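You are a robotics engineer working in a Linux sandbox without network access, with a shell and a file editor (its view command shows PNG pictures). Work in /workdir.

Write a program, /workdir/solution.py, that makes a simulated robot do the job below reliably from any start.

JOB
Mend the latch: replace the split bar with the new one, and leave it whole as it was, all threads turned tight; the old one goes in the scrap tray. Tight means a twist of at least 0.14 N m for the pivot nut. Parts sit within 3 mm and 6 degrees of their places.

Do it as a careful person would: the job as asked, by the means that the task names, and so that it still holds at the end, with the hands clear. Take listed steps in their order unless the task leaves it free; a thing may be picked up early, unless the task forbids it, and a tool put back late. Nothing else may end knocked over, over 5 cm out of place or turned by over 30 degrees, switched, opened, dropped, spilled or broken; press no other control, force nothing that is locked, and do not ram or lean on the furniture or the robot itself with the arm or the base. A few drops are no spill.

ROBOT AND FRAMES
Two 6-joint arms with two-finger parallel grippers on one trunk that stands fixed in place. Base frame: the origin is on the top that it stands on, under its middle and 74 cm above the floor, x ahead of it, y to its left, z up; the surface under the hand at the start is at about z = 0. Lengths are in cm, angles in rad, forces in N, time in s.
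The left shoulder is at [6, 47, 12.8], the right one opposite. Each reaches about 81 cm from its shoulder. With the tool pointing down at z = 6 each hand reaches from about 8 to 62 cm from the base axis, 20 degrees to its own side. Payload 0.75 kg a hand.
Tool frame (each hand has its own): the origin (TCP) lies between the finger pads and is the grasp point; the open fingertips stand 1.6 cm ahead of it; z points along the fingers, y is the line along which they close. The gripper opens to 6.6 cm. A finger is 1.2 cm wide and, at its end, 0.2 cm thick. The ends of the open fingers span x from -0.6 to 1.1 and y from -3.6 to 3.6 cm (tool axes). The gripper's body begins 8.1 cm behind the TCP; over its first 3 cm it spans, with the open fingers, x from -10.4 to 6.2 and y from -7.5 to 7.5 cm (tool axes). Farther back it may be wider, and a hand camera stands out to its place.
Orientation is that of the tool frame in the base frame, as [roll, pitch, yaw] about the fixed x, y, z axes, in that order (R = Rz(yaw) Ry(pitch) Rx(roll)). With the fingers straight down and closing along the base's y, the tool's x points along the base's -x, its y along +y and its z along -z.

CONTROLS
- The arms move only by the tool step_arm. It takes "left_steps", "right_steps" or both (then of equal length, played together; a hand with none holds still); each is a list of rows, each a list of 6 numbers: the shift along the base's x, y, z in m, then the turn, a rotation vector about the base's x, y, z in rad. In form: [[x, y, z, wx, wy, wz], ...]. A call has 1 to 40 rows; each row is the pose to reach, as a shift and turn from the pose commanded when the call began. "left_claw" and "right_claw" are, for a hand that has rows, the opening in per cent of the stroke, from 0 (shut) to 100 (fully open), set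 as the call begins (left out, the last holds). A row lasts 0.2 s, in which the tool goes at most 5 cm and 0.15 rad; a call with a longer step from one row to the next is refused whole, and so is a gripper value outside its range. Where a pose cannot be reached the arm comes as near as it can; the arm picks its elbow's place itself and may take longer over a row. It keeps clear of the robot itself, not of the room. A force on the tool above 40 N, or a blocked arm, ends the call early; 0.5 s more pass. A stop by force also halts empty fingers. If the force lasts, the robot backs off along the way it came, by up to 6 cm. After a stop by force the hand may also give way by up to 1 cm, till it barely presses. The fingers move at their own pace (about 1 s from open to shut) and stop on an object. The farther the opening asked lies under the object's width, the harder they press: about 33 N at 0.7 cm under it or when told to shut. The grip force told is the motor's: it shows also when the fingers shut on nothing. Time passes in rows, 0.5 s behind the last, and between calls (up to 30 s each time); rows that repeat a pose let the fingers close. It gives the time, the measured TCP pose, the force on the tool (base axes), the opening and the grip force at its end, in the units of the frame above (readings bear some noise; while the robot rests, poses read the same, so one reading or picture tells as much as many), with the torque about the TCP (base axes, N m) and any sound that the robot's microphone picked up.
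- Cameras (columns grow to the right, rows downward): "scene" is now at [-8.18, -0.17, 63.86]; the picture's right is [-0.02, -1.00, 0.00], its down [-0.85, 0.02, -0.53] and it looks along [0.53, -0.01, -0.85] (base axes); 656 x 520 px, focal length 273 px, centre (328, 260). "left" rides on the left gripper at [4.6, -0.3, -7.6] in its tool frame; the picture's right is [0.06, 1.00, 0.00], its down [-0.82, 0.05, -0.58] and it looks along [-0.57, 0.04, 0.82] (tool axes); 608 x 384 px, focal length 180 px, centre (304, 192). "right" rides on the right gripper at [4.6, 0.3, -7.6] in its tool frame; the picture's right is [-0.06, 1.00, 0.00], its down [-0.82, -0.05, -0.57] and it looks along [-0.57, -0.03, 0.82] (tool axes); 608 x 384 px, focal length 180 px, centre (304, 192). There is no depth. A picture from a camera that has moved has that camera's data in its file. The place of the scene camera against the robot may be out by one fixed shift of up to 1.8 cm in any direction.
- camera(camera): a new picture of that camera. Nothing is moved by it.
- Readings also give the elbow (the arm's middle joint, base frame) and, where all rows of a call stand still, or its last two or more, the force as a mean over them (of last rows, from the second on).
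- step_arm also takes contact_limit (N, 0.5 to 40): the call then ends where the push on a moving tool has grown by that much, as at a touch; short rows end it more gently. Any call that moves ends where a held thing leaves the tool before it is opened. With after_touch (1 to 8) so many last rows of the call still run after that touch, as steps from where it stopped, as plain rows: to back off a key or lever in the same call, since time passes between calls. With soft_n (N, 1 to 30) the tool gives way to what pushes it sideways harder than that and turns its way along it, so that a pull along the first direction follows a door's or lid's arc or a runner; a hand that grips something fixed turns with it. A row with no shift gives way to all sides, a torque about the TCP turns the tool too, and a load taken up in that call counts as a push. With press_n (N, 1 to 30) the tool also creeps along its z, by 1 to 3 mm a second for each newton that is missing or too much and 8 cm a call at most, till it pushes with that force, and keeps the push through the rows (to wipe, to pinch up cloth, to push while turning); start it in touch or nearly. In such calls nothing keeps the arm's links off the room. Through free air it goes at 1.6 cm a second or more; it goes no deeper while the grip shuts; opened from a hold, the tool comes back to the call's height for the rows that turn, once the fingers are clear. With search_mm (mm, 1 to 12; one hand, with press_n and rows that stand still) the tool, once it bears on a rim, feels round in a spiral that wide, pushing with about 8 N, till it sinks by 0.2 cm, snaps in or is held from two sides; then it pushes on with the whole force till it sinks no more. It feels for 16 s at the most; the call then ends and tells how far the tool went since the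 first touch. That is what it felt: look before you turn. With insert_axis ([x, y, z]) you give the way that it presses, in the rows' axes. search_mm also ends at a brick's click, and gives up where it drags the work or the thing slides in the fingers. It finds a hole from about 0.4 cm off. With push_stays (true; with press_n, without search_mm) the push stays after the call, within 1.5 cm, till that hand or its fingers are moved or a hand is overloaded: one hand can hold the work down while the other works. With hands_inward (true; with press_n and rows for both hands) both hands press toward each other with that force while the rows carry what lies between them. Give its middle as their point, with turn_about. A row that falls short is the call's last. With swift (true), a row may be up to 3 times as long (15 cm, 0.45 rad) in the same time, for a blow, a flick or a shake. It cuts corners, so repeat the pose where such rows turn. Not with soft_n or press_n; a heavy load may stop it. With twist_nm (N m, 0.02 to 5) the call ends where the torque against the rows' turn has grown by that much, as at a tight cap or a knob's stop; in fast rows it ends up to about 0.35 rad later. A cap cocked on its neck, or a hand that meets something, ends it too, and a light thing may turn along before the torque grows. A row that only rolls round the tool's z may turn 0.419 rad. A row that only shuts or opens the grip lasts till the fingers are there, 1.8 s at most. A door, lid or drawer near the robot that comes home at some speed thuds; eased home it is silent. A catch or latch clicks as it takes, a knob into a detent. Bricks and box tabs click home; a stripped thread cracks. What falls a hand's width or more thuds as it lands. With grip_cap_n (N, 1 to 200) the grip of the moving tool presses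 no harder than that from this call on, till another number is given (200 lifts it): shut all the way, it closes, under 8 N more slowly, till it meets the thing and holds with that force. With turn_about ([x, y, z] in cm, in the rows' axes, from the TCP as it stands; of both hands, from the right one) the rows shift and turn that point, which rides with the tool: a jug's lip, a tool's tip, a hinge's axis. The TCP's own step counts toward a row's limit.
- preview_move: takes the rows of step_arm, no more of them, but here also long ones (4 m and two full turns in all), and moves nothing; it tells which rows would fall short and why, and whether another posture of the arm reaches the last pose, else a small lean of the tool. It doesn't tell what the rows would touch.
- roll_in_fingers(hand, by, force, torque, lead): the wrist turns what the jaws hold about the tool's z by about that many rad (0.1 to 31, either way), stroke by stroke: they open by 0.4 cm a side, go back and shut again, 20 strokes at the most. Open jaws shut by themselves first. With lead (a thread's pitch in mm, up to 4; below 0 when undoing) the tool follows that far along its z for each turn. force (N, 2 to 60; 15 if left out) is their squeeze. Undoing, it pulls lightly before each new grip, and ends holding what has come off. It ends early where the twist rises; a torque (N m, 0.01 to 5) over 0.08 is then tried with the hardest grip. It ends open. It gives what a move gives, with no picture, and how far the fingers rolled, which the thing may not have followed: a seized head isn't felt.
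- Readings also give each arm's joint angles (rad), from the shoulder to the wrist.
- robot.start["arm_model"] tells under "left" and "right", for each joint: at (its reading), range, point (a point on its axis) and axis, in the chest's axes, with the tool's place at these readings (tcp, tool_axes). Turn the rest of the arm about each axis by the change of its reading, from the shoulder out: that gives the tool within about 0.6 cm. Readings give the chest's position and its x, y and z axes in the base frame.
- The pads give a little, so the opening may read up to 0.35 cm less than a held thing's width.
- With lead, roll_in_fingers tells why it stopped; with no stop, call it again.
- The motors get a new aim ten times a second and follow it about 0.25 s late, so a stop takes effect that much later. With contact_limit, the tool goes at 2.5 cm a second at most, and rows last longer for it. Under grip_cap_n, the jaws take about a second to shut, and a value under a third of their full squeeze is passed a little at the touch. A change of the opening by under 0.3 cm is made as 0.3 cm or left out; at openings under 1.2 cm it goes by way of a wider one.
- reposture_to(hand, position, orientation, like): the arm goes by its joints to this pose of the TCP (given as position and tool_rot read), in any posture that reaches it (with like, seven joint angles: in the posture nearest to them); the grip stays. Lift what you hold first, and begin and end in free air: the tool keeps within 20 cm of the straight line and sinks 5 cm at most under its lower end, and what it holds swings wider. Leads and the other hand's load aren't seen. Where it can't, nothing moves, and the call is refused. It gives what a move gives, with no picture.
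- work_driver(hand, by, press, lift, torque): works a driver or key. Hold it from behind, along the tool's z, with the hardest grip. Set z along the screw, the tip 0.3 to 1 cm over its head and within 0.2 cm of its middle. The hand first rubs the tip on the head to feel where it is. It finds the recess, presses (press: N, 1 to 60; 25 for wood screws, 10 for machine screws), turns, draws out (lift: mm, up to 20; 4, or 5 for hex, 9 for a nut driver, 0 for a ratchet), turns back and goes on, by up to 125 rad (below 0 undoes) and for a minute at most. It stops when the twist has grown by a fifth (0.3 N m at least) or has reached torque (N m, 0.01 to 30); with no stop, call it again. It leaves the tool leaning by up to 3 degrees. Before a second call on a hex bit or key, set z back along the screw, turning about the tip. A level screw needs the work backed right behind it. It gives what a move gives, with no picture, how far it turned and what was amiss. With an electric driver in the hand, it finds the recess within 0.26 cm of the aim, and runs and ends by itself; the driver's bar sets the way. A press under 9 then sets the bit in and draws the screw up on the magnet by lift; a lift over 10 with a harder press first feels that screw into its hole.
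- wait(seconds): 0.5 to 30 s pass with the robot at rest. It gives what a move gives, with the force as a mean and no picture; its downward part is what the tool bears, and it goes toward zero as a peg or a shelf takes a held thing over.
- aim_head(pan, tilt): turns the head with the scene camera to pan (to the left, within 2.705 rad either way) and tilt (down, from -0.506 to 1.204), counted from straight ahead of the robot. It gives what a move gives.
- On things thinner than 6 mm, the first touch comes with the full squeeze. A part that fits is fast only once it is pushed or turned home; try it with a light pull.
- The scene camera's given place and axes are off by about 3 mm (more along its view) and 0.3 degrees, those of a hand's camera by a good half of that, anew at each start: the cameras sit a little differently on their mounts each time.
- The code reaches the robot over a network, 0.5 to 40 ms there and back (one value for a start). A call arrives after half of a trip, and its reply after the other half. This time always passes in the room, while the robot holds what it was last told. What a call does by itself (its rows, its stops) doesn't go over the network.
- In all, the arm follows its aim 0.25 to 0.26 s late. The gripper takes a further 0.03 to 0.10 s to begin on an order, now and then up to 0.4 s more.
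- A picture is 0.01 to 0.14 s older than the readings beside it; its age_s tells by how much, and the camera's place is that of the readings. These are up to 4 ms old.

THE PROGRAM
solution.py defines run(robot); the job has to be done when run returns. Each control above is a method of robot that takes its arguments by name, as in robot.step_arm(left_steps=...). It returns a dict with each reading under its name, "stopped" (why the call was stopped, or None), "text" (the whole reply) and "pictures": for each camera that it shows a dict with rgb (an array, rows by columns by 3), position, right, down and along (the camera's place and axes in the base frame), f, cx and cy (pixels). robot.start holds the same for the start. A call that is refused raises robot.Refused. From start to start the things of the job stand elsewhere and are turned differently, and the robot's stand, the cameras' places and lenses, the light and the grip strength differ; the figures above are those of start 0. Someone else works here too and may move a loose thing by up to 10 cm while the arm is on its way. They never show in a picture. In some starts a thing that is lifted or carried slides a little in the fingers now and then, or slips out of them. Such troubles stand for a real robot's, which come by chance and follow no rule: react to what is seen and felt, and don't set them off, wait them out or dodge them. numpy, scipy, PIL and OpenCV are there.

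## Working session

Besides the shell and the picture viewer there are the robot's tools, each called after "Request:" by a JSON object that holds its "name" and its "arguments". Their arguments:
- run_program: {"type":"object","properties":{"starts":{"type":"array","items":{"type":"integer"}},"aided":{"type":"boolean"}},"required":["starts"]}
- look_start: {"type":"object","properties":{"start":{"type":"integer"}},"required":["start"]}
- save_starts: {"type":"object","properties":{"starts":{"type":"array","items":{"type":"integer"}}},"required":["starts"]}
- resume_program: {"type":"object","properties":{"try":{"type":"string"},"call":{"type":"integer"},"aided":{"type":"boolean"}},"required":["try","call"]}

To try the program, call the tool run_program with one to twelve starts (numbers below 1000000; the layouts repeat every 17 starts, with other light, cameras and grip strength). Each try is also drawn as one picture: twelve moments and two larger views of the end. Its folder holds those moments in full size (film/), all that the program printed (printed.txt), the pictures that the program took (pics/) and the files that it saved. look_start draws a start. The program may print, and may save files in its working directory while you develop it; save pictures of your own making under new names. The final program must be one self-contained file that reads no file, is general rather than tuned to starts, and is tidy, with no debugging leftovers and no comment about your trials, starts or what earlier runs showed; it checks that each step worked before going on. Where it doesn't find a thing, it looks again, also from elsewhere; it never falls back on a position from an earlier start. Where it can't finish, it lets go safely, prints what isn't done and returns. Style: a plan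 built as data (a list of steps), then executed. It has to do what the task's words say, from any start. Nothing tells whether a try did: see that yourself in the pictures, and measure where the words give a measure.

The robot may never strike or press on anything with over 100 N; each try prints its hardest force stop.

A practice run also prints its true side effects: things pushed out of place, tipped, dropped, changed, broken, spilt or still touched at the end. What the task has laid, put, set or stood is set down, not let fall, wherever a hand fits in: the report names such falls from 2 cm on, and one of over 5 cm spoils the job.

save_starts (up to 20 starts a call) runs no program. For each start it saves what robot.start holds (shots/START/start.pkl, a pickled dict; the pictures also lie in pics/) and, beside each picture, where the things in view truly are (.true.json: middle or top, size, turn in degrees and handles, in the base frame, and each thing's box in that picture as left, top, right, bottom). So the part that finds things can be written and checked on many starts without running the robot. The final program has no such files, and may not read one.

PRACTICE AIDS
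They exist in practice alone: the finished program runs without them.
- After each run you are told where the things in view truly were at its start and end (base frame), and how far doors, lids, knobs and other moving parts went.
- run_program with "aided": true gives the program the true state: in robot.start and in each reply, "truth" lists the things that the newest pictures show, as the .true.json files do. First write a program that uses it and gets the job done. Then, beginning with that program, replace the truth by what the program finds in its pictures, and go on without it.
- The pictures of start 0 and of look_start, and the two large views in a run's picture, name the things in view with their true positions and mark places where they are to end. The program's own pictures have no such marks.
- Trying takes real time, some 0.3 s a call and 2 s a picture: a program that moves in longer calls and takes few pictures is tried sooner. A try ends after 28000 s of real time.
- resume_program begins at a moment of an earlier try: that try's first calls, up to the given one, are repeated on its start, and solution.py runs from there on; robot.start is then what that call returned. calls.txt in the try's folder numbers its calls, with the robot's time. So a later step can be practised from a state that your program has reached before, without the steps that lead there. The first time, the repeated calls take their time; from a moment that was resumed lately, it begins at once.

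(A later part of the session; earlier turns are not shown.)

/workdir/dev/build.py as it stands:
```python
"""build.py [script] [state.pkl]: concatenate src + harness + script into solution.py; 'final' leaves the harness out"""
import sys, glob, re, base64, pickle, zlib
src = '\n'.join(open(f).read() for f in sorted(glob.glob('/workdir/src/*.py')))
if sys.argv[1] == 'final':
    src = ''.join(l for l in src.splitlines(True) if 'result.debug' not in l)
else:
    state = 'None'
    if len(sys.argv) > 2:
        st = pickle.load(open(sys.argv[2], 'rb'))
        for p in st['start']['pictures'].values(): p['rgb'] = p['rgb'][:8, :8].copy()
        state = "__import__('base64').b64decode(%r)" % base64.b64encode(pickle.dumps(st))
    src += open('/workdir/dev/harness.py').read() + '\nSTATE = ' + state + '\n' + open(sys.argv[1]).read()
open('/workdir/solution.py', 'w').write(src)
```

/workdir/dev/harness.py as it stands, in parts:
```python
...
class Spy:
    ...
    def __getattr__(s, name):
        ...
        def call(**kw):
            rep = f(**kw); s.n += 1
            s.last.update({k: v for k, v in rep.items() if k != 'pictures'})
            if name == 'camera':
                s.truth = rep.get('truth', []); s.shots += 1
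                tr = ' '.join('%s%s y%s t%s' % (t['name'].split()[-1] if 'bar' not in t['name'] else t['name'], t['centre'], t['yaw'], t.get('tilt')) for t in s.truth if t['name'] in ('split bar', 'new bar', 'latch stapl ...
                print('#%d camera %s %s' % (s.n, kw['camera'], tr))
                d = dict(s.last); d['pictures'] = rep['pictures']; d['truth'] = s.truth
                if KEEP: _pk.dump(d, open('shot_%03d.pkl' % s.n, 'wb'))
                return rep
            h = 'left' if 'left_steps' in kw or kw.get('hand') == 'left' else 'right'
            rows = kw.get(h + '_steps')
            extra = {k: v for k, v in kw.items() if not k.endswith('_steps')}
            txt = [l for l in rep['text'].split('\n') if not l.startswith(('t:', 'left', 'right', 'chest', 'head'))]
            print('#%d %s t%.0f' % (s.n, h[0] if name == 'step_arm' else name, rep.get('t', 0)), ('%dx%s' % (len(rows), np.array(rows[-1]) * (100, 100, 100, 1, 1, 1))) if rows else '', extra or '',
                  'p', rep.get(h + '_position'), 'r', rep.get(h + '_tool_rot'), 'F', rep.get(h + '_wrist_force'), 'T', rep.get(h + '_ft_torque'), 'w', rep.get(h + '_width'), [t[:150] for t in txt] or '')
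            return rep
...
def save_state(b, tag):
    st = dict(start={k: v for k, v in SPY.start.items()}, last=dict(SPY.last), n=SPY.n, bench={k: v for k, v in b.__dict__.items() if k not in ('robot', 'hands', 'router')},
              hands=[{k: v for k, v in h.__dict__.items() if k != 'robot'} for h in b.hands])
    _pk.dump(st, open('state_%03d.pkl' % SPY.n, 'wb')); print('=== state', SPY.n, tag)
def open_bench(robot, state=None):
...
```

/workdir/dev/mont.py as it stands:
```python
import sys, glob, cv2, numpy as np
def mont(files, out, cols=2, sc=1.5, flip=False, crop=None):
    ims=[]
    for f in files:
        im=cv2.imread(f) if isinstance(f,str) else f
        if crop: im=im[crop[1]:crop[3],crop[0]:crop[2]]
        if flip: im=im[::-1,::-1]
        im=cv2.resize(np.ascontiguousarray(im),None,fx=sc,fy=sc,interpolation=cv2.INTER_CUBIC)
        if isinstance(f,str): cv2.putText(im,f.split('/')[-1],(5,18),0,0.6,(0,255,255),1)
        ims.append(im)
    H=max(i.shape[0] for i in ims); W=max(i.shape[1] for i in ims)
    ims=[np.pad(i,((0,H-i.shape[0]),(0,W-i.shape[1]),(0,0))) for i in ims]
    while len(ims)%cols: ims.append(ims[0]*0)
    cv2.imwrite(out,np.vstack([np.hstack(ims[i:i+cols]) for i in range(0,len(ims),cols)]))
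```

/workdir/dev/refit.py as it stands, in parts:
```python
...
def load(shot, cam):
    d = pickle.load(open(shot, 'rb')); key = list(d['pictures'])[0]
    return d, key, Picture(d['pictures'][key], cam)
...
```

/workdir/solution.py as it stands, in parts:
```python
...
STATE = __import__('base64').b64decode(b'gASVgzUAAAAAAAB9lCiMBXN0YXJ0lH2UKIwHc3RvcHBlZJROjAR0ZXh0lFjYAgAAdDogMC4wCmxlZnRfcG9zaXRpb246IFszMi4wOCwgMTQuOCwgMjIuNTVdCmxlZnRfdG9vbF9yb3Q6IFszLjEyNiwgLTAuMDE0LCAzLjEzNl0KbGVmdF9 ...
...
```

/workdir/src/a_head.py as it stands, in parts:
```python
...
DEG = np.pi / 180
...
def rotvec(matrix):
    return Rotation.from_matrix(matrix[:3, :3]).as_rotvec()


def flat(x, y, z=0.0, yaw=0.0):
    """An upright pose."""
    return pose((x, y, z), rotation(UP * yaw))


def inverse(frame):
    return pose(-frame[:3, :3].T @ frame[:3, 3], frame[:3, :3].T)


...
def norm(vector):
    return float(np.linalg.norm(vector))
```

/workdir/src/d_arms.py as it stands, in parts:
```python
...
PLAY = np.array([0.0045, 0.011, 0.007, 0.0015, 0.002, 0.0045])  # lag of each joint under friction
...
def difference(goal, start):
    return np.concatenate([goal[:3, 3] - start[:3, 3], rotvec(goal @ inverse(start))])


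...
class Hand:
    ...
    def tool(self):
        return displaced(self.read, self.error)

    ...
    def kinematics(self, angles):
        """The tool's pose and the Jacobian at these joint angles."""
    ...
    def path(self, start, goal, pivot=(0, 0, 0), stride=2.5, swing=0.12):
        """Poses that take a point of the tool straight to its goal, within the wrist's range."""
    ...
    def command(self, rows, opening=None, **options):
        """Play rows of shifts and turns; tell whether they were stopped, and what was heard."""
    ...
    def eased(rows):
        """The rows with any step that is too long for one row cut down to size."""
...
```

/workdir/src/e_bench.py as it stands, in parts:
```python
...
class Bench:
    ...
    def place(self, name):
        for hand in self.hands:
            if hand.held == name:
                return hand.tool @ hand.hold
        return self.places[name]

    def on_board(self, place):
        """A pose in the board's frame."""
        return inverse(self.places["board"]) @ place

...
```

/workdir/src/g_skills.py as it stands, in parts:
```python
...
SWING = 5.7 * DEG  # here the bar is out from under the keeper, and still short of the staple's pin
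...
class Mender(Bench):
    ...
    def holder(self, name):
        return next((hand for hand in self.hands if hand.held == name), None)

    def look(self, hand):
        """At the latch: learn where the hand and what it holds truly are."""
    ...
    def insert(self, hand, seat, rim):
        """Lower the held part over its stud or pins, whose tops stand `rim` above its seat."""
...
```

View /workdir/v/a.png

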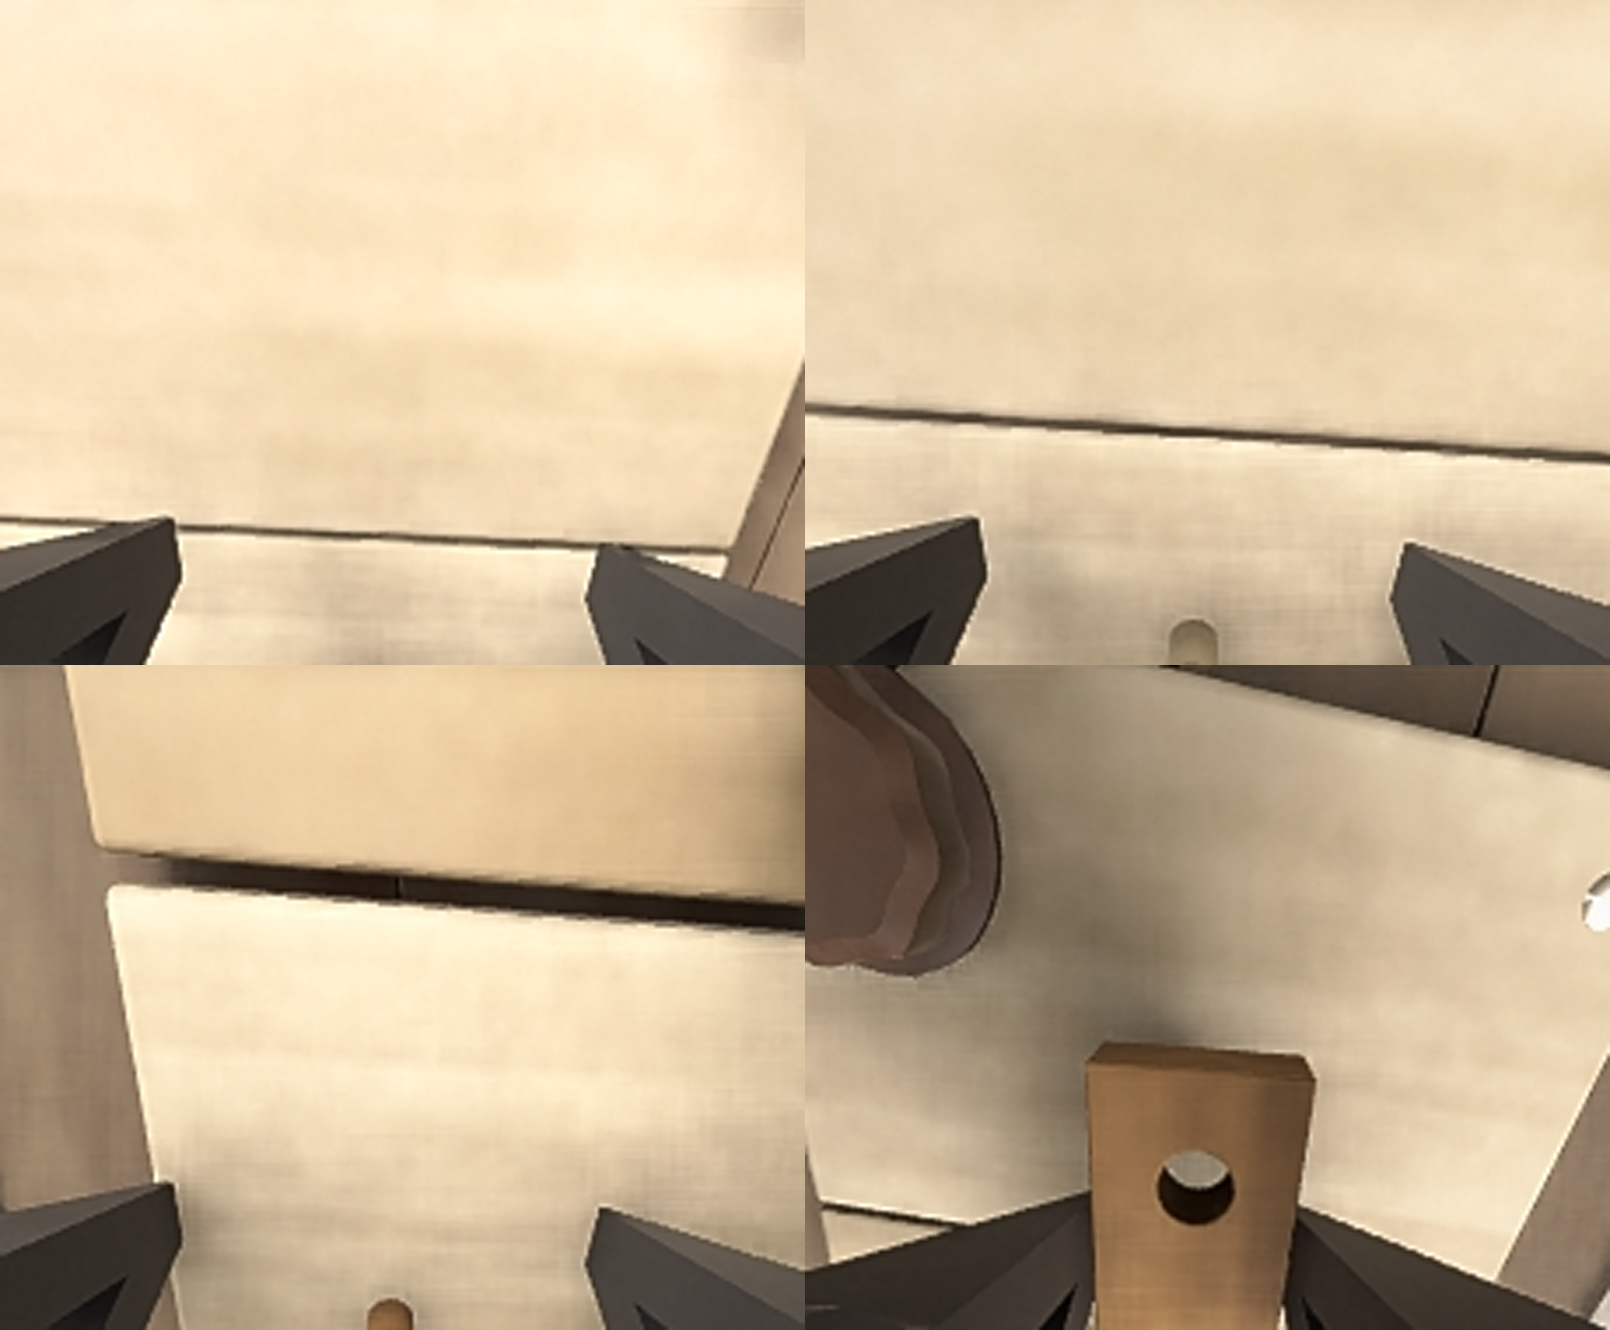

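```bash
cd /workdir && grep -n -A3 -E "^ *14[0-3]\b" runs/014_start1/calls.txt | cut -c1-400 | head -20; python3 - <<'E'
import sys,pickle,cv2,glob; sys.path.insert(0,'dev')
from mont import mont
fs=sorted(glob.glob('runs/014_start1/shot_*.pkl'))
ims=[pickle.load(open(f,'rb'))['pictures']['left']['rgb'][...,::-1] for f in fs[:3]]
mont(ims,'v/a.png',3,7,crop=(265,160,345,260))
d=pickle.load(open(fs[3],'rb')); print(d['text'])
E
```

```text
140:140 224.7 s step_arm
141:141 224.7 s camera
142:142 226.2 s step_arm
143:143 226.2 s camera
144-144 230.2 s step_arm
145-145 231.1 s step_arm
146-146 232.1 s step_arm
taken
```

View /workdir/v/a.png

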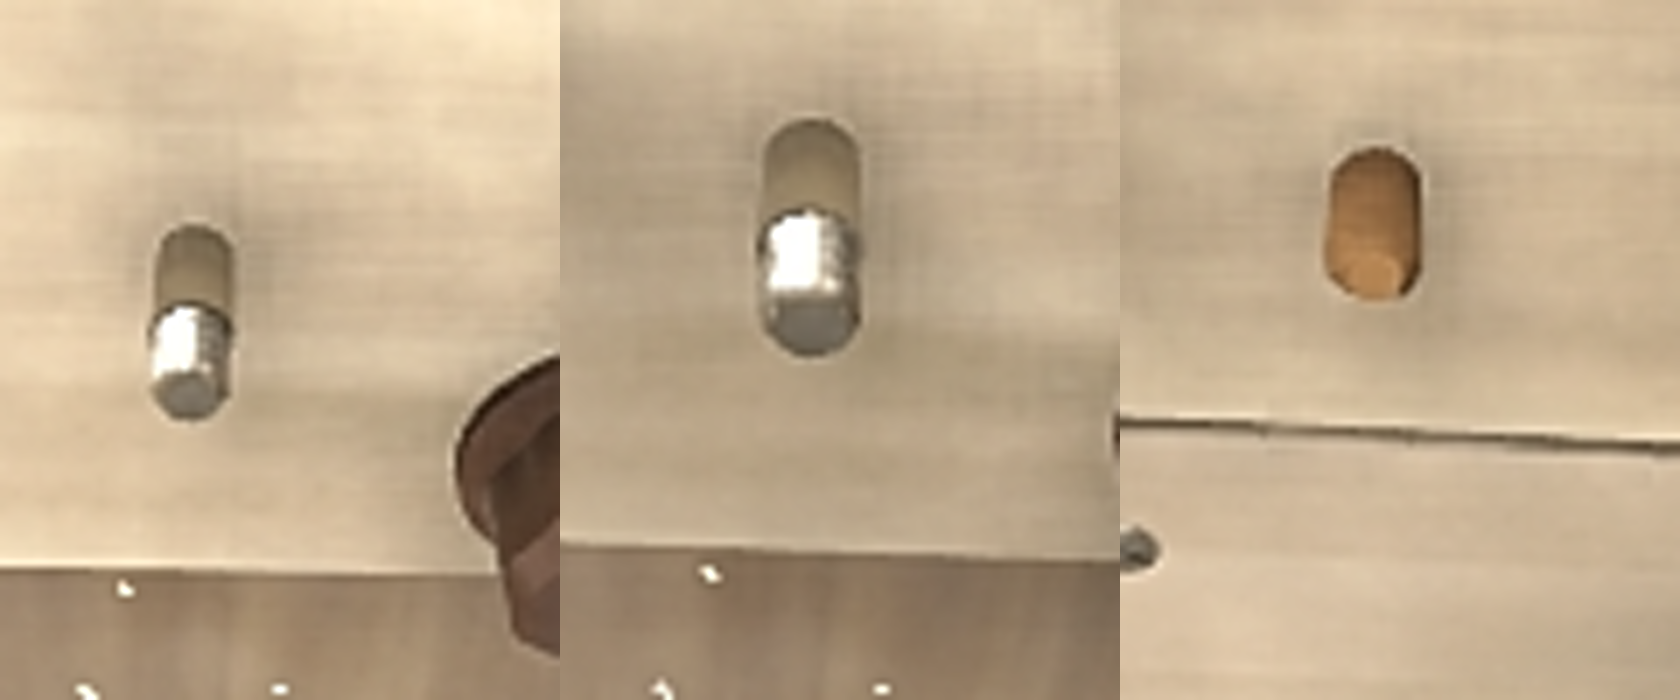

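```bash
cd /workdir && python3 - <<'E'
p='dev/harness.py'; s=open(p).read()
s=s.replace("if not l.startswith(('t:', 'left', 'right', 'chest', 'head'))]","if not l.startswith(('t:', 'left_', 'right_', 'chest', 'head '))]").replace("t[:150]","t[:330]")
open(p,'w').write(s)
E
cat > dev/x6.py <<'E'
def run(robot):
    b = open_bench(robot, STATE)
    board = b.places['board']
    h = b.holder('new bar')
    def tell():
        b.look(h)
        print('   hole', b.on_board(b.place('new bar'))[:3, 3], rotvec(b.on_board(b.place('new bar'))) / DEG)
    for k in range(4):
        h.command(np.zeros((5, 6)), press_n=8, search_mm=3)
        tell()
        if b.place('new bar')[2, 3] < 2.35: break
    save_state(b, 'on')
E
python3 dev/build.py dev/x6.py runs/014_start1/state_164.pkl
```

```text
(no output)
```

Request:
{"name": "resume_program", "arguments": {"try": "014_start1", "call": 164, "aided": true}}

```text
start 1: the program ran to its end; ended at 304 s after 8 calls; force stops 0; side effects: latch bar is still touched; picture: runs/015_start1/film.png
truly, at the start (base frame, cm): new bar middle [14.8, 13.3, 2.0], turned 68.0 degrees; latch staple middle [38.3, 2.0, 3.6], turned -90.0 degrees; latch keeper middle [35.0, -6.6, 3.6], turned -90.0 degrees; pivot nut middle [37.7, 18.0, 4.9], turned -90.0 degrees; split bar middle [37.7, 6.0, 4.2], turned -90.0 degrees; latch scrap top [36.7, -22.0, 0.4], turned -90.0 degrees; scrap tray middle [36.7, -22.0, 1.5], turned -90.0 degrees; latch leaflet middle [58.7, 12.2, 13.3], turned -90.0 degrees; front shoe middle [24.4, 47.1, 2.5], turned -90.0 degrees; shoe spring middle [26.3, 52.9, 1.4], turned -90.0 degrees; shoe spring middle [22.5, 52.9, 1.4], turned -90.0 degrees
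truly, at the end (base frame, cm): new bar middle [39.4, 6.3, 5.2], turned -82.0 degrees; latch staple middle [32.4, 1.0, 3.6], turned 180.0 degrees; latch keeper middle [35.0, -6.6, 3.6], turned -90.0 degrees; pivot nut middle [32.4, 21.0, 3.5], turned -51.0 degrees; split bar middle [36.5, -22.1, 2.4], turned 180.0 degrees; latch scrap top [36.7, -22.0, 0.4], turned -90.0 degrees; latch leaflet middle [58.7, 12.2, 13.3], turned -90.0 degrees; scrap tray middle [36.7, -22.0, 1.5], turned -90.0 degrees; front shoe middle [24.4, 47.1, 2.5], turned -90.0 degrees; shoe spring middle [26.3, 52.9, 1.4], turned -90.0 degrees; shoe spring middle [22.5, 52.9, 1.4], turned -90.0 degrees
8  4.53] [ 3.46 -0.33  8.64]
#167 l t291 5x[0. 0. 0. 0. 0. 0.] {'press_n': 8, 'search_mm': 3} p [38.03, 15.71, 6.33] r [3.116, 0.073, 1.715] F [5.6, -8.2, 9.8] T [0.26, 0.12, -0.1] w 2.7 ["left joints allow a turn about the tool's z of: [2.269, -3.665]", 'the left tool went since the first touch: [-0.25, 0.07, -0.02]']
#168 camera left new bar[39.5, 5.6, 5.9] y-83.0 t3 staple[32.4, 1.0, 3.6] y180.0 t0 nut[32.4, 21.0, 3.5] y-51.0 t0 split bar[36.5, -22.1, 2.4] y180.0 t0
     fit3 board sup 0.99 ext 104 at [36.78 17.14  0.01] yaw -0.2 tilt 0.0 change [-0.   -0.    0.01] [-0.03 -0.   -0.  ]
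     fit4 new bar sup 0.97 ext 100 at [38.58  4.84  3.8 ] yaw 6.7 tilt 3.6 change [-0.01  0.01 -0.02] [ 0.31  0.77 -0.11]
   hole [ 0.39 -0.41  4.54] [ 3.58 -0.63  6.87]
#169 l t300 5x[0. 0. 0. 0. 0. 0.] {'press_n': 8, 'search_mm': 3} p [37.5, 16.18, 5.42] r [3.124, 0.101, 1.742] F [-0.1, -0.3, 1.6] T [0.11, -0.06, 0.03] w 2.7 ["left joints allow a turn about the tool's z of: [2.269, -3.665]", 'the left tool went since the first touch: [-0.53, 0.47, -0.93]', 'stopped in row 5 (left hand): it sank and bears again, or is held from two sides; the commanded pose is now the measured one']
#170 camera left new bar[39.2, 6.2, 5.6] y-82.0 t0 staple[32.4, 1.0, 3.6] y180.0 t0 nut[32.4, 21.0, 3.5] y-51.0 t0 split bar[36.5, -22.1, 2.4] y180.0 t0
     fit5 board sup 0.99 ext 99 at [36.8  17.16  0.05] yaw -0.1 tilt 0.1 change [0.01 0.01 0.05] [ 0.06 -0.06  0.07]
     fit6 new bar sup 0.97 ext 101 at [38.29  5.28  3.56] yaw 8.1 tilt 0.3 change [ 0.05 -0.01 -0.05] [ 0.02 -1.8   0.02]
   hole [-0.19  0.02  3.57] [ 0.05 -0.3   8.26]
#171 l t304 5x[0. 0. 0. 0. 0. 0.] {'press_n': 8, 'search_mm': 3} p [37.72, 16.12, 4.19] r [3.119, 0.106, 1.744] F [0.5, 0.1, 2.4] T [0.11, 0.02, -0.02] w 2.7 ["left joints allow a turn about the tool's z of: [2.269, -3.665]", 'the left tool went since the first touch: [0.0, 0.02, -0.81]', 'stopped in row 5 (left hand): it sank and bears again, or is held from two sides; the commanded pose is now the measured one']
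#172 camera left new bar[39.4, 6.3, 5.2] y-82.0 t4 staple[32.4, 1.0, 3.6] y180.0 t0 nut[32.4, 21.0, 3.5] y-51.0 t0 split bar[36.5, -22.1, 2.4] y180.0 t0
     fit7 board sup 0.88 ext 83 at [36.79 17.16  0.01] yaw -0.2 tilt 0.0 change [0.   0.02 0.01] [ 0.02  0.   -0.01]
     fit8 new bar sup 0.94 ext 92 at [38.49  5.2   3.15] yaw 8.1 tilt 4.2 change [ 0.1  -0.   -0.05] [ 0.05 -3.86  0.09]
   hole [ 0.03 -0.09  2.29] [-4.06 -0.9   8.24]
=== state 172 on
```

```bash
cd /workdir && cut -c1-600 runs/015_start1/printed.txt
```

```text
#165 l t274 5x[0. 0. 0. 0. 0. 0.] {'press_n': 8, 'search_mm': 3} p [38.25, 15.61, 6.3] r [3.128, 0.061, 1.748] F [3.5, -3.1, 10.2] T [0.33, 0.22, -0.08] w 2.7 ["left joints allow a turn about the tool's z of: [2.269, -3.665]", 'the left tool went since the first touch: [0.16, -0.12, -0.14]']
#166 camera left new bar[40.1, 5.6, 5.9] y-81.0 t3 staple[32.4, 1.0, 3.6] y180.0 t0 nut[32.4, 21.0, 3.5] y-51.0 t0 split bar[36.5, -22.1, 2.4] y180.0 t0
     fit1 board sup 0.99 ext 102 at [36.8  17.11 -0.01] yaw -0.2 tilt 0.0 change [ 0.01 -0.03 -0.01] [-0.01  0.05  0.02]
     fit2 new bar sup 0.98 ext 101 at [39.13  4.82  3.81] yaw 8.5 tilt 3.5 change [-0.07  0.02  0.01] [ 0.41  4.9  -0.05]
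   hole [ 0.57 -0.48  4.53] [ 3.46 -0.33  8.64]
#167 l t291 5x[0. 0. 0. 0. 0. 0.] {'press_n': 8, 'search_mm': 3} p [38.03, 15.71, 6.33] r [3.116, 0.073, 1.715] F [5.6, -8.2, 9.8] T [0.26, 0.12, -0.1] w 2.7 ["left joints allow a turn about the tool's z of: [2.269, -3.665]", 'the left tool went since the first touch: [-0.25, 0.07, -0.02]']
#168 camera left new bar[39.5, 5.6, 5.9] y-83.0 t3 staple[32.4, 1.0, 3.6] y180.0 t0 nut[32.4, 21.0, 3.5] y-51.0 t0 split bar[36.5, -22.1, 2.4] y180.0 t0
     fit3 board sup 0.99 ext 104 at [36.78 17.14  0.01] yaw -0.2 tilt 0.0 change [-0.   -0.    0.01] [-0.03 -0.   -0.  ]
     fit4 new bar sup 0.97 ext 100 at [38.58  4.84  3.8 ] yaw 6.7 tilt 3.6 change [-0.01  0.01 -0.02] [ 0.31  0.77 -0.11]
   hole [ 0.39 -0.41  4.54] [ 3.58 -0.63  6.87]
#169 l t300 5x[0. 0. 0. 0. 0. 0.] {'press_n': 8, 'search_mm': 3} p [37.5, 16.18, 5.42] r [3.124, 0.101, 1.742] F [-0.1, -0.3, 1.6] T [0.11, -0.06, 0.03] w 2.7 ["left joints allow a turn about the tool's z of: [2.269, -3.665]", 'the left tool went since the first touch: [-0.53, 0.47, -0.93]', 'stopped in row 5 (left hand): it sank and bears again, or is held from two sides; the commanded pose is now the measured one']
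#170 camera left new bar[39.2, 6.2, 5.6] y-82.0 t0 staple[32.4, 1.0, 3.6] y180.0 t0 nut[32.4, 21.0, 3.5] y-51.0 t0 split bar[36.5, -22.1, 2.4] y180.0 t0
     fit5 board sup 0.99 ext 99 at [36.8  17.16  0.05] yaw -0.1 tilt 0.1 change [0.01 0.01 0.05] [ 0.06 -0.06  0.07]
     fit6 new bar sup 0.97 ext 101 at [38.29  5.28  3.56] yaw 8.1 tilt 0.3 change [ 0.05 -0.01 -0.05] [ 0.02 -1.8   0.02]
   hole [-0.19  0.02  3.57] [ 0.05 -0.3   8.26]
#171 l t304 5x[0. 0. 0. 0. 0. 0.] {'press_n': 8, 'search_mm': 3} p [37.72, 16.12, 4.19] r [3.119, 0.106, 1.744] F [0.5, 0.1, 2.4] T [0.11, 0.02, -0.02] w 2.7 ["left joints allow a turn about the tool's z of: [2.269, -3.665]", 'the left tool went since the first touch: [0.0, 0.02, -0.81]', 'stopped in row 5 (left hand): it sank and bears again, or is held from two sides; the commanded pose is now the measured one']
#172 camera left new bar[39.4, 6.3, 5.2] y-82.0 t4 staple[32.4, 1.0, 3.6] y180.0 t0 nut[32.4, 21.0, 3.5] y-51.0 t0 split bar[36.5, -22.1, 2.4] y180.0 t0
     fit7 board sup 0.88 ext 83 at [36.79 17.16  0.01] yaw -0.2 tilt 0.0 change [0.   0.02 0.01] [ 0.02  0.   -0.01]
     fit8 new bar sup 0.94 ext 92 at [38.49  5.2   3.15] yaw 8.1 tilt 4.2 change [ 0.1  -0.   -0.05] [ 0.05 -3.86  0.09]
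   hole [ 0.03 -0.09  2.29] [-4.06 -0.9   8.24]
=== state 172 on
```

```bash
cd /workdir && cat > dev/x6.py <<'E'
def approach(self, goal, tolerance=0.04):
    jacobian = self.kinematics(self.angles)[1]
    descent = np.linalg.solve(jacobian, (0, 0, -1, 0, 0, 0))
    sense = np.where(descent > 0, 1, -1)
    run_up = jacobian @ (-sense * np.maximum(1.2 * np.abs(descent), 4 * PLAY))
    print('descent', descent * 100, 'run_up', run_up)
    for attempt in range(5):
        change = difference(goal, self.tool) + jacobian @ ((sense - self.slack) * PLAY)
        self.command(self.eased([change + run_up * part for part in (1, 1, 1, 0.7, 0.4, 0.2, 0.05, 0, 0)]))
        self.slack = sense
        miss = difference(goal, self.tool)
        print('   miss', miss[:3], miss[3:] / DEG)
def run(robot):
    b = open_bench(robot, STATE)
    board = b.places['board']
    h = b.holder('new bar')
    def tell():
        b.look(h)
        print('   hole', b.on_board(b.place('new bar'))[:3, 3], rotvec(b.on_board(b.place('new bar'))) / DEG)
    goal = board @ flat(0, 0, 5.1, SWING)
    approach(h, goal @ inverse(h.hold))
    tell()
    for k in range(7):
        h.command([[0, 0, -0.5 * p, 0, 0, 0] for p in (0.33, 0.66, 1, 1)])
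        tell()
    save_state(b, 'on')
E
python3 dev/build.py dev/x6.py runs/014_start1/state_164.pkl
```

```text
(no output)
```

Request:
{"name": "resume_program", "arguments": {"try": "014_start1", "call": 164, "aided": true}}

```text
start 1: the program ran to its end; ended at 281 s after 20 calls; force stops 0; side effects: latch bar is still touched; picture: runs/016_start1/film.png
truly, at the start (base frame, cm): new bar middle [14.8, 13.3, 2.0], turned 68.0 degrees; latch staple middle [38.3, 2.0, 3.6], turned -90.0 degrees; latch keeper middle [35.0, -6.6, 3.6], turned -90.0 degrees; pivot nut middle [37.7, 18.0, 4.9], turned -90.0 degrees; split bar middle [37.7, 6.0, 4.2], turned -90.0 degrees; latch scrap top [36.7, -22.0, 0.4], turned -90.0 degrees; scrap tray middle [36.7, -22.0, 1.5], turned -90.0 degrees; latch leaflet middle [58.7, 12.2, 13.3], turned -90.0 degrees; front shoe middle [24.4, 47.1, 2.5], turned -90.0 degrees; shoe spring middle [26.3, 52.9, 1.4], turned -90.0 degrees; shoe spring middle [22.5, 52.9, 1.4], turned -90.0 degrees
truly, at the end (base frame, cm): new bar middle [39.1, 5.9, 4.9], turned -84.0 degrees; latch staple middle [32.4, 1.0, 3.6], turned 180.0 degrees; latch keeper middle [35.0, -6.6, 3.6], turned -90.0 degrees; pivot nut middle [32.4, 21.0, 3.5], turned -51.0 degrees; split bar middle [36.5, -22.1, 2.4], turned 180.0 degrees; latch scrap top [36.7, -22.0, 0.4], turned -90.0 degrees; latch leaflet middle [58.7, 12.2, 13.3], turned -90.0 degrees; scrap tray middle [36.7, -22.0, 1.5], turned -90.0 degrees; front shoe middle [24.4, 47.1, 2.5], turned -90.0 degrees; shoe spring middle [26.3, 52.9, 1.4], turned -90.0 degrees; shoe spring middle [22.5, 52.9, 1.4], turned -90.0 degrees
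 T [0.38, 0.2, 0.07] w 2.74 ["left joints allow a turn about the tool's z of: [2.269, -3.665]"]
#178 camera left new bar[39.0, 6.1, 5.6] y-84.0 t0 staple[32.4, 1.0, 3.6] y180.0 t0 nut[32.4, 21.0, 3.5] y-51.0 t0 split bar[36.5, -22.1, 2.4] y180.0 t0
     fit9 board sup 0.98 ext 113 at [36.76 17.14  0.01] yaw -0.2 tilt 0.0 change [-0.02 -0.01  0.01] [-0.01  0.04  0.01]
     fit10 new bar sup 0.96 ext 95 at [38.04  5.18  3.51] yaw 5.7 tilt 0.4 change [-0.01  0.   -0.  ] [0.11 0.34 0.02]
   hole [ 0.07 -0.03  3.57] [0.27 0.27 5.83]
#179 l t277 4x[ 0.   0.  -0.5  0.   0.   0. ]  p [37.73, 16.05, 5.32] r [-3.142, 0.044, 1.702] F [-3.3, 0.1, 14.7] T [0.49, 0.27, 0.03] w 2.7 ["left joints allow a turn about the tool's z of: [2.269, -3.665]"]
#180 camera left new bar[39.0, 6.0, 5.1] y-84.0 t2 staple[32.4, 1.0, 3.6] y180.0 t0 nut[32.4, 21.0, 3.5] y-51.0 t0 split bar[36.5, -22.1, 2.4] y180.0 t0
     fit11 board sup 0.98 ext 110 at [36.8  17.16  0.01] yaw -0.2 tilt 0.0 change [0.01 0.01 0.01] [-0.   -0.01  0.01]
     fit12 new bar sup 0.97 ext 101 at [38.06  5.17  3.07] yaw 5.7 tilt 2.3 change [-0.03  0.01  0.01] [0.17 2.28 0.01]
   hole [ 0.09 -0.04  3.55] [2.29 0.43 5.84]
#181 l t279 4x[ 0.   0.  -0.5  0.   0.   0. ]  p [37.75, 15.98, 5.3] r [3.14, 0.047, 1.702] F [-4.9, 3.0, 22.6] T [0.53, 0.36, 0.04] w 2.7 ["left joints allow a turn about the tool's z of: [2.269, -3.665]"]
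#182 camera left new bar[39.1, 5.9, 4.9] y-84.0 t3 staple[32.4, 1.0, 3.6] y180.0 t0 nut[32.4, 21.0, 3.5] y-51.0 t0 split bar[36.5, -22.1, 2.4] y180.0 t0
     fit13 board sup 0.98 ext 113 at [36.8  17.14 -0.02] yaw -0.2 tilt 0.0 change [ 0.01 -0.   -0.02] [-0.01  0.01 -0.02]
     fit14 new bar sup 0.97 ext 101 at [38.07  5.14  2.89] yaw 5.7 tilt 3.2 change [-0.01  0.    0.  ] [ 0.23  1.03 -0.05]
   hole [ 0.09 -0.09  3.55] [3.11 0.61 5.9 ]
#183 l t281 4x[ 0.   0.  -0.5  0.   0.   0. ]  p [37.75, 15.95, 5.27] r [3.136, 0.051, 1.702] F [-6.4, 5.0, 28.3] T [0.49, 0.48, 0.06] w 2.7 ["left joints allow a turn about the tool's z of: [2.269, -3.665]"]
#184 camera left new bar[39.1, 5.9, 4.9] y-84.0 t3 staple[32.4, 1.0, 3.6] y180.0 t0 nut[32.4, 21.0, 3.5] y-51.0 t0 split bar[36.5, -22.1, 2.4] y180.0 t0
     fit15 board sup 0.98 ext 114 at [36.76 17.14 -0.02] yaw -0.1 tilt 0.1 change [-0.02 -0.01 -0.02] [-0.01  0.05  0.02]
     fit16 new bar sup 0.97 ext 100 at [38.08  5.1   2.89] yaw 5.8 tilt 3.1 change [-0.    0.   -0.01] [ 0.19  0.24 -0.01]
   hole [ 0.1  -0.12  3.54] [3.08 0.59 5.94]
=== state 184 on
```

```bash
cd /workdir && cat > dev/p.sh <<'E'
#!/bin/bash
# print a run's log compactly
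sed -E 's/\["left joints allow[^"]*"(, )?/[/; s/\["right joints allow[^"]*"(, )?/[/; s/ \[\]$//' runs/$1*/printed.txt | cut -c1-${2:-260}
E
chmod +x dev/p.sh; sed -i "s/'chest', 'head '))\]/'chest', 'head ', 'left joints', 'right joints'))]/" dev/harness.py; dev/p.sh 016 | grep -v "fit.* board" | sed -E 's/ staple\[.*//'
```

```text
descent [-0.    1.3   1.56  0.03 -2.86 -0.08] run_up [-0.16 -0.81  2.72 -0.02 -0.03 -0.  ]
#165 l t258 9x[-0.41  0.43 -0.47  0.01  0.01 -0.01]  p [37.58, 16.1, 6.88] r [3.14, 0.035, 1.7] F [-0.5, -0.9, 1.7] T [0.1, 0.09, 0.03] w 2.74
   miss [ 0.12 -0.06  0.12] [-0.14  0.13 -0.11]
#166 l t261 9x[ 0.12 -0.06  0.12 -0.    0.   -0.  ]  p [37.84, 16.01, 7.05] r [3.141, 0.039, 1.698] F [0.9, 0.0, 1.9] T [0.14, 0.05, 0.06] w 2.74
   miss [-0.14  0.03 -0.05] [ 0.1   0.09 -0.  ]
#167 l t263 9x[-0.14  0.03 -0.05  0.    0.   -0.  ]  p [37.64, 16.1, 6.91] r [3.142, 0.037, 1.694] F [-0.4, -2.1, 1.6] T [0.14, 0.02, 0.04] w 2.74
   miss [ 0.06 -0.06  0.09] [-0.01  0.01  0.23]
#168 l t265 9x[ 0.06 -0.06  0.09 -0.    0.    0.  ]  p [37.75, 16.12, 7.09] r [-3.138, 0.037, 1.703] F [-1.0, -0.1, 0.9] T [0.16, -0.01, -0.01] w 2.74
   miss [-0.05 -0.08 -0.09] [ 0.   -0.15 -0.29]
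#169 l t268 9x[-0.05 -0.08 -0.09  0.   -0.   -0.01]  p [37.75, 16.07, 7.0] r [3.141, 0.037, 1.698] F [0.4, -1.2, 2.0] T [0.15, 0.0, 0.07] w 2.74
   miss [-0.05 -0.03  0.  ] [-0.02  0.08 -0.  ]
#170 camera left new bar[39.0, 6.0, 7.2] y-84.0 t0
     fit2 new bar sup 0.96 ext 93 at [38.06  5.12  5.17] yaw 5.6 tilt 0.1 change [ 0. -0. -0.] [-0.03  0.09 -0.03]
   hole [ 0.11 -0.08  5.15] [-0.07  0.03  5.75]
#171 l t270 4x[ 0.   0.  -0.5  0.   0.   0. ]  p [37.72, 16.11, 6.4] r [-3.14, 0.037, 1.7] F [0.5, -0.9, 1.7] T [0.16, 0.02, 0.05] w 2.74
#172 camera left new bar[39.0, 6.1, 6.6] y-84.0 t0
     fit4 new bar sup 0.97 ext 94 at [38.03  5.19  4.52] yaw 5.6 tilt 0.3 change [ 0.01 -0.   -0.03] [-0.04  0.34 -0.02]
   hole [ 0.07 -0.01  4.58] [0.3  0.06 5.79]
#173 l t272 4x[ 0.   0.  -0.5  0.   0.   0. ]  p [37.68, 16.14, 6.05] r [-3.14, 0.037, 1.7] F [-0.5, -0.4, 2.2] T [0.17, 0.06, 0.01] w 2.74
#174 camera left new bar[39.0, 6.1, 6.2] y-84.0 t0
     fit6 new bar sup 0.96 ext 94 at [38.    5.2   4.23] yaw 5.7 tilt 0.1 change [-0.    0.    0.02] [-0.01 -0.4   0.  ]
   hole [ 0.03 -0.    4.21] [-0.12  0.06  5.84]
#175 l t274 4x[ 0.   0.  -0.5  0.   0.   0. ]  p [37.7, 16.1, 5.44] r [-3.14, 0.037, 1.702] F [0.9, -0.7, 2.2] T [0.16, 0.06, 0.06] w 2.74
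#176 camera left new bar[39.0, 6.1, 5.7] y-84.0 t0
     fit8 new bar sup 0.97 ext 94 at [38.04  5.19  3.61] yaw 5.7 tilt 0.2 change [0. 0. 0.] [0.12 0.13 0.  ]
   hole [ 0.06 -0.02  3.6 ] [-0.01  0.18  5.88]
#177 l t275 4x[ 0.   0.  -0.5  0.   0.   0. ]  p [37.71, 16.09, 5.39] r [-3.14, 0.038, 1.7] F [-2.4, 0.9, 9.4] T [0.38, 0.2, 0.07] w 2.74
#178 camera left new bar[39.0, 6.1, 5.6] y-84.0 t0
     fit10 new bar sup 0.96 ext 95 at [38.04  5.18  3.51] yaw 5.7 tilt 0.4 change [-0.01  0.   -0.  ] [0.11 0.34 0.02]
   hole [ 0.07 -0.03  3.57] [0.27 0.27 5.83]
#179 l t277 4x[ 0.   0.  -0.5  0.   0.   0. ]  p [37.73, 16.05, 5.32] r [-3.142, 0.044, 1.702] F [-3.3, 0.1, 14.7] T [0.49, 0.27, 0.03] w 2.7
#180 camera left new bar[39.0, 6.0, 5.1] y-84.0 t2
     fit12 new bar sup 0.97 ext 101 at [38.06  5.17  3.07] yaw 5.7 tilt 2.3 change [-0.03  0.01  0.01] [0.17 2.28 0.01]
   hole [ 0.09 -0.04  3.55] [2.29 0.43 5.84]
#181 l t279 4x[ 0.   0.  -0.5  0.   0.   0. ]  p [37.75, 15.98, 5.3] r [3.14, 0.047, 1.702] F [-4.9, 3.0, 22.6] T [0.53, 0.36, 0.04] w 2.7
#182 camera left new bar[39.1, 5.9, 4.9] y-84.0 t3
     fit14 new bar sup 0.97 ext 101 at [38.07  5.14  2.89] yaw 5.7 tilt 3.2 change [-0.01  0.    0.  ] [ 0.23  1.03 -0.05]
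   hole [ 0.09 -0.09  3.55] [3.11 0.61 5.9 ]
#183 l t281 4x[ 0.   0.  -0.5  0.   0.   0. ]  p [37.75, 15.95, 5.27] r [3.136, 0.051, 1.702] F [-6.4, 5.0, 28.3] T [0.49, 0.48, 0.06] w 2.7
#184 camera left new bar[39.1, 5.9, 4.9] y-84.0 t3
     fit16 new bar sup 0.97 ext 100 at [38.08  5.1   2.89] yaw 5.8 tilt 3.1 change [-0.    0.   -0.01] [ 0.19  0.24 -0.01]
   hole [ 0.1  -0.12  3.54] [3.08 0.59 5.94]
=== state 184 on
```

```bash
cd /workdir && cat > dev/x6.py <<'E'
def approach(self, goal, tolerance=0.2):
    jacobian = self.kinematics(self.angles)[1]
    descent = np.linalg.solve(jacobian, (0, 0, -1, 0, 0, 0))
    sense = np.where(descent > 0, 1, -1)
    run_up = jacobian @ (-sense * np.maximum(1.2 * np.abs(descent), 4 * PLAY))
    for attempt in range(4):
        change = difference(goal, self.tool) + jacobian @ ((sense - self.slack) * PLAY)
        self.command(self.eased([change + run_up * part for part in (1, 1, 1, 0.7, 0.4, 0.2, 0.05, 0, 0)]))
        self.slack = sense
        miss = difference(goal, self.tool)
        print('   miss', miss[:3], miss[3:] / DEG)
        if max(norm(miss[:3]), 25 * norm(miss[3:])) < tolerance: return
def nudge(self, shifts):
    wrist = self.kinematics(self.angles)[1][:, 3:5]
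    turns = np.linalg.solve(wrist[:2], np.transpose(shifts)).T
    sense = np.sign(np.diff(turns, axis=0, prepend=0))
    rows = list((turns + (sense - self.slack[3:5]) * PLAY[3:5]) @ wrist.T)
    a = self.angles
    self.command(rows + rows[-1:])
    print('   joints', (self.angles - a) * 1000, 'wanted', turns[-1] * 1000)
def run(robot):
    b = open_bench(robot, STATE)
    board = b.places['board']
    h = b.holder('new bar')
    def tell(look=True):
        if look: b.look(h)
        print('   hole', b.on_board(b.place('new bar'))[:3, 3], rotvec(b.on_board(b.place('new bar'))) / DEG)
    goal = board @ flat(0, 0, 5.1, SWING)
    approach(h, goal @ inverse(h.hold))
    tell()
    for k in range(3):
        nudge(h, [(goal - b.place('new bar'))[:2, 3]])
        tell(False)
    tell()
    for k in range(8):
        z = h.tool[2, 3]
        h.command([[0, 0, -0.45 * p, 0, 0, 0] for p in (0.33, 0.66, 1, 1)])
        tell(False)
        if z - h.tool[2, 3] < 0.15:
            if b.place('new bar')[2, 3] < 2.4: break
            for amp in (0.15, 0.3, 0.45):
                angles = np.arange(7) * 3 * np.pi / 3.5
                nudge(h, [amp * np.array([np.cos(a), np.sin(a)]) * p for a in angles for p in (0.3, 1)] + [(0, 0)])
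                tell(False)
                if z - h.tool[2, 3] > 0.25: break
        else:
            nudge(h, [(goal - b.place('new bar'))[:2, 3]])
            tell(False)
    tell()
    save_state(b, 'on')
E
python3 dev/build.py dev/x6.py runs/014_start1/state_164.pkl
```

```text
(no output)
```

Request:
{"name": "resume_program", "arguments": {"try": "014_start1", "call": 164, "aided": true}}

```text
start 1: the program ran to its end; ended at 322 s after 31 calls; force stops 0; side effects: latch bar is still touched; picture: runs/017_start1/film.png
truly, at the start (base frame, cm): new bar middle [14.8, 13.3, 2.0], turned 68.0 degrees; latch staple middle [38.3, 2.0, 3.6], turned -90.0 degrees; latch keeper middle [35.0, -6.6, 3.6], turned -90.0 degrees; pivot nut middle [37.7, 18.0, 4.9], turned -90.0 degrees; split bar middle [37.7, 6.0, 4.2], turned -90.0 degrees; latch scrap top [36.7, -22.0, 0.4], turned -90.0 degrees; scrap tray middle [36.7, -22.0, 1.5], turned -90.0 degrees; latch leaflet middle [58.7, 12.2, 13.3], turned -90.0 degrees; front shoe middle [24.4, 47.1, 2.5], turned -90.0 degrees; shoe spring middle [26.3, 52.9, 1.4], turned -90.0 degrees; shoe spring middle [22.5, 52.9, 1.4], turned -90.0 degrees
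truly, at the end (base frame, cm): new bar middle [39.2, 5.9, 4.9], turned -84.0 degrees; latch staple middle [32.4, 1.0, 3.6], turned 180.0 degrees; latch keeper middle [35.0, -6.6, 3.6], turned -90.0 degrees; pivot nut middle [32.4, 21.0, 3.5], turned -51.0 degrees; split bar middle [36.5, -22.1, 2.4], turned 180.0 degrees; latch scrap top [36.7, -22.0, 0.4], turned -90.0 degrees; latch leaflet middle [58.7, 12.2, 13.3], turned -90.0 degrees; scrap tray middle [36.7, -22.0, 1.5], turned -90.0 degrees; front shoe middle [24.4, 47.1, 2.5], turned -90.0 degrees; shoe spring middle [26.3, 52.9, 1.4], turned -90.0 degrees; shoe spring middle [22.5, 52.9, 1.4], turned -90.0 degrees
 0. 0.]  p [37.74, 15.97, 5.24] r [3.138, 0.057, 1.707] F [-7.3, 6.8, 16.3] T [-0.14, 0.11, 0.05] w 2.7 
   joints [-2.  2. -2.  4.  2. -4.] wanted [-0. -0.]
   hole [ 0.01 -0.05  3.37] [-0.53 -0.3   6.24]
#187 l t298 4x[ 0.    0.   -0.45  0.    0.    0.  ]  p [37.75, 15.96, 5.23] r [3.138, 0.057, 1.707] F [-7.5, 6.5, 22.0] T [0.15, 0.29, 0.02] w 2.7 
   hole [ 0.02 -0.06  3.36] [-0.53 -0.3   6.24]
#188 l t302 16x[ 0.09 -0.02  0.   -0.   -0.   -0.  ]  p [37.74, 15.96, 5.23] r [3.133, 0.058, 1.707] F [-9.8, 8.6, 20.6] T [-0.09, 0.13, 0.04] w 2.7 
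   joints [ 2. -2.  5. -4. -6.  2.] wanted [-0. -0.]
   hole [ 0.02 -0.06  3.36] [-0.57 -0.59  6.25]
#189 l t306 16x[0. 0. 0. 0. 0. 0.]  p [37.75, 15.96, 5.21] r [3.136, 0.061, 1.707] F [-7.6, 6.0, 23.2] T [0.31, 0.4, 0.09] w 2.7 
   joints [-2.  0.  0.  5. -1. -4.] wanted [-0. -0.]
   hole [ 0.02 -0.07  3.33] [-0.75 -0.43  6.25]
#190 l t310 16x[ 0.04  0.04 -0.    0.   -0.   -0.  ]  p [37.75, 15.95, 5.19] r [3.134, 0.059, 1.707] F [-9.8, 8.1, 20.2] T [-0.03, 0.16, 0.09] w 2.7 
   joints [ 2.  2.  0. -3.  0.  4.] wanted [-0. -0.]
   hole [ 0.03 -0.08  3.32] [-0.63 -0.54  6.25]
#191 l t311 4x[ 0.    0.   -0.45  0.    0.    0.  ]  p [37.76, 15.95, 5.18] r [3.133, 0.059, 1.705] F [-8.3, 6.2, 26.9] T [0.29, 0.4, 0.08] w 2.7 
   hole [ 0.04 -0.08  3.31] [-0.63 -0.59  6.13]
#192 l t315 16x[0. 0. 0. 0. 0. 0.]  p [37.74, 15.9, 5.04] r [3.124, 0.059, 1.702] F [-8.8, 7.1, 26.8] T [0.3, 0.4, 0.09] w 2.7 
   joints [  3.   0.   5.  -9. -11.   3.] wanted [-0. -0.]
   hole [ 0.04 -0.12  3.16] [-0.61 -1.09  5.97]
#193 l t318 16x[0. 0. 0. 0. 0. 0.]  p [37.75, 15.9, 5.0] r [3.129, 0.063, 1.703] F [-7.6, 5.2, 27.6] T [0.37, 0.44, 0.08] w 2.7 
   joints [-1.  0.  0.  7. -2. -3.] wanted [-0. -0.]
   hole [ 0.04 -0.13  3.12] [-0.85 -0.82  6.03]
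#194 l t322 16x[ 0.04  0.04 -0.    0.   -0.   -0.  ]  p [37.74, 15.85, 4.91] r [3.131, 0.063, 1.703] F [-7.7, 4.6, 24.4] T [0.25, 0.37, 0.16] w 2.7 
   joints [-2.  2. -1.  4.  0. -4.] wanted [-0. -0.]
   hole [ 0.03 -0.18  3.03] [-0.86 -0.71  6.02]
#195 camera left new bar[39.2, 5.9, 4.9] y-84.0 t3 staple[32.4, 1.0, 3.6] y180.0 t0 nut[32.4, 21.0, 3.5] y-51.0 t0 split bar[36.5, -22.1, 2.4] y180.0 t0
     fit5 board sup 0.98 ext 106 at [36.76 17.15  0.01] yaw -0.2 tilt 0.0 change [-0.03  0.01  0.01] [0.01 0.02 0.01]
     fit6 new bar sup 0.96 ext 100 at [38.2   5.11  2.89] yaw 6.2 tilt 3.0 change [ 0.07  0.03 -0.32] [ 0.55  4.09 -0.49]
   hole [ 0.11 -0.12  3.52] [3.02 0.12 6.41]
=== state 195 on
```

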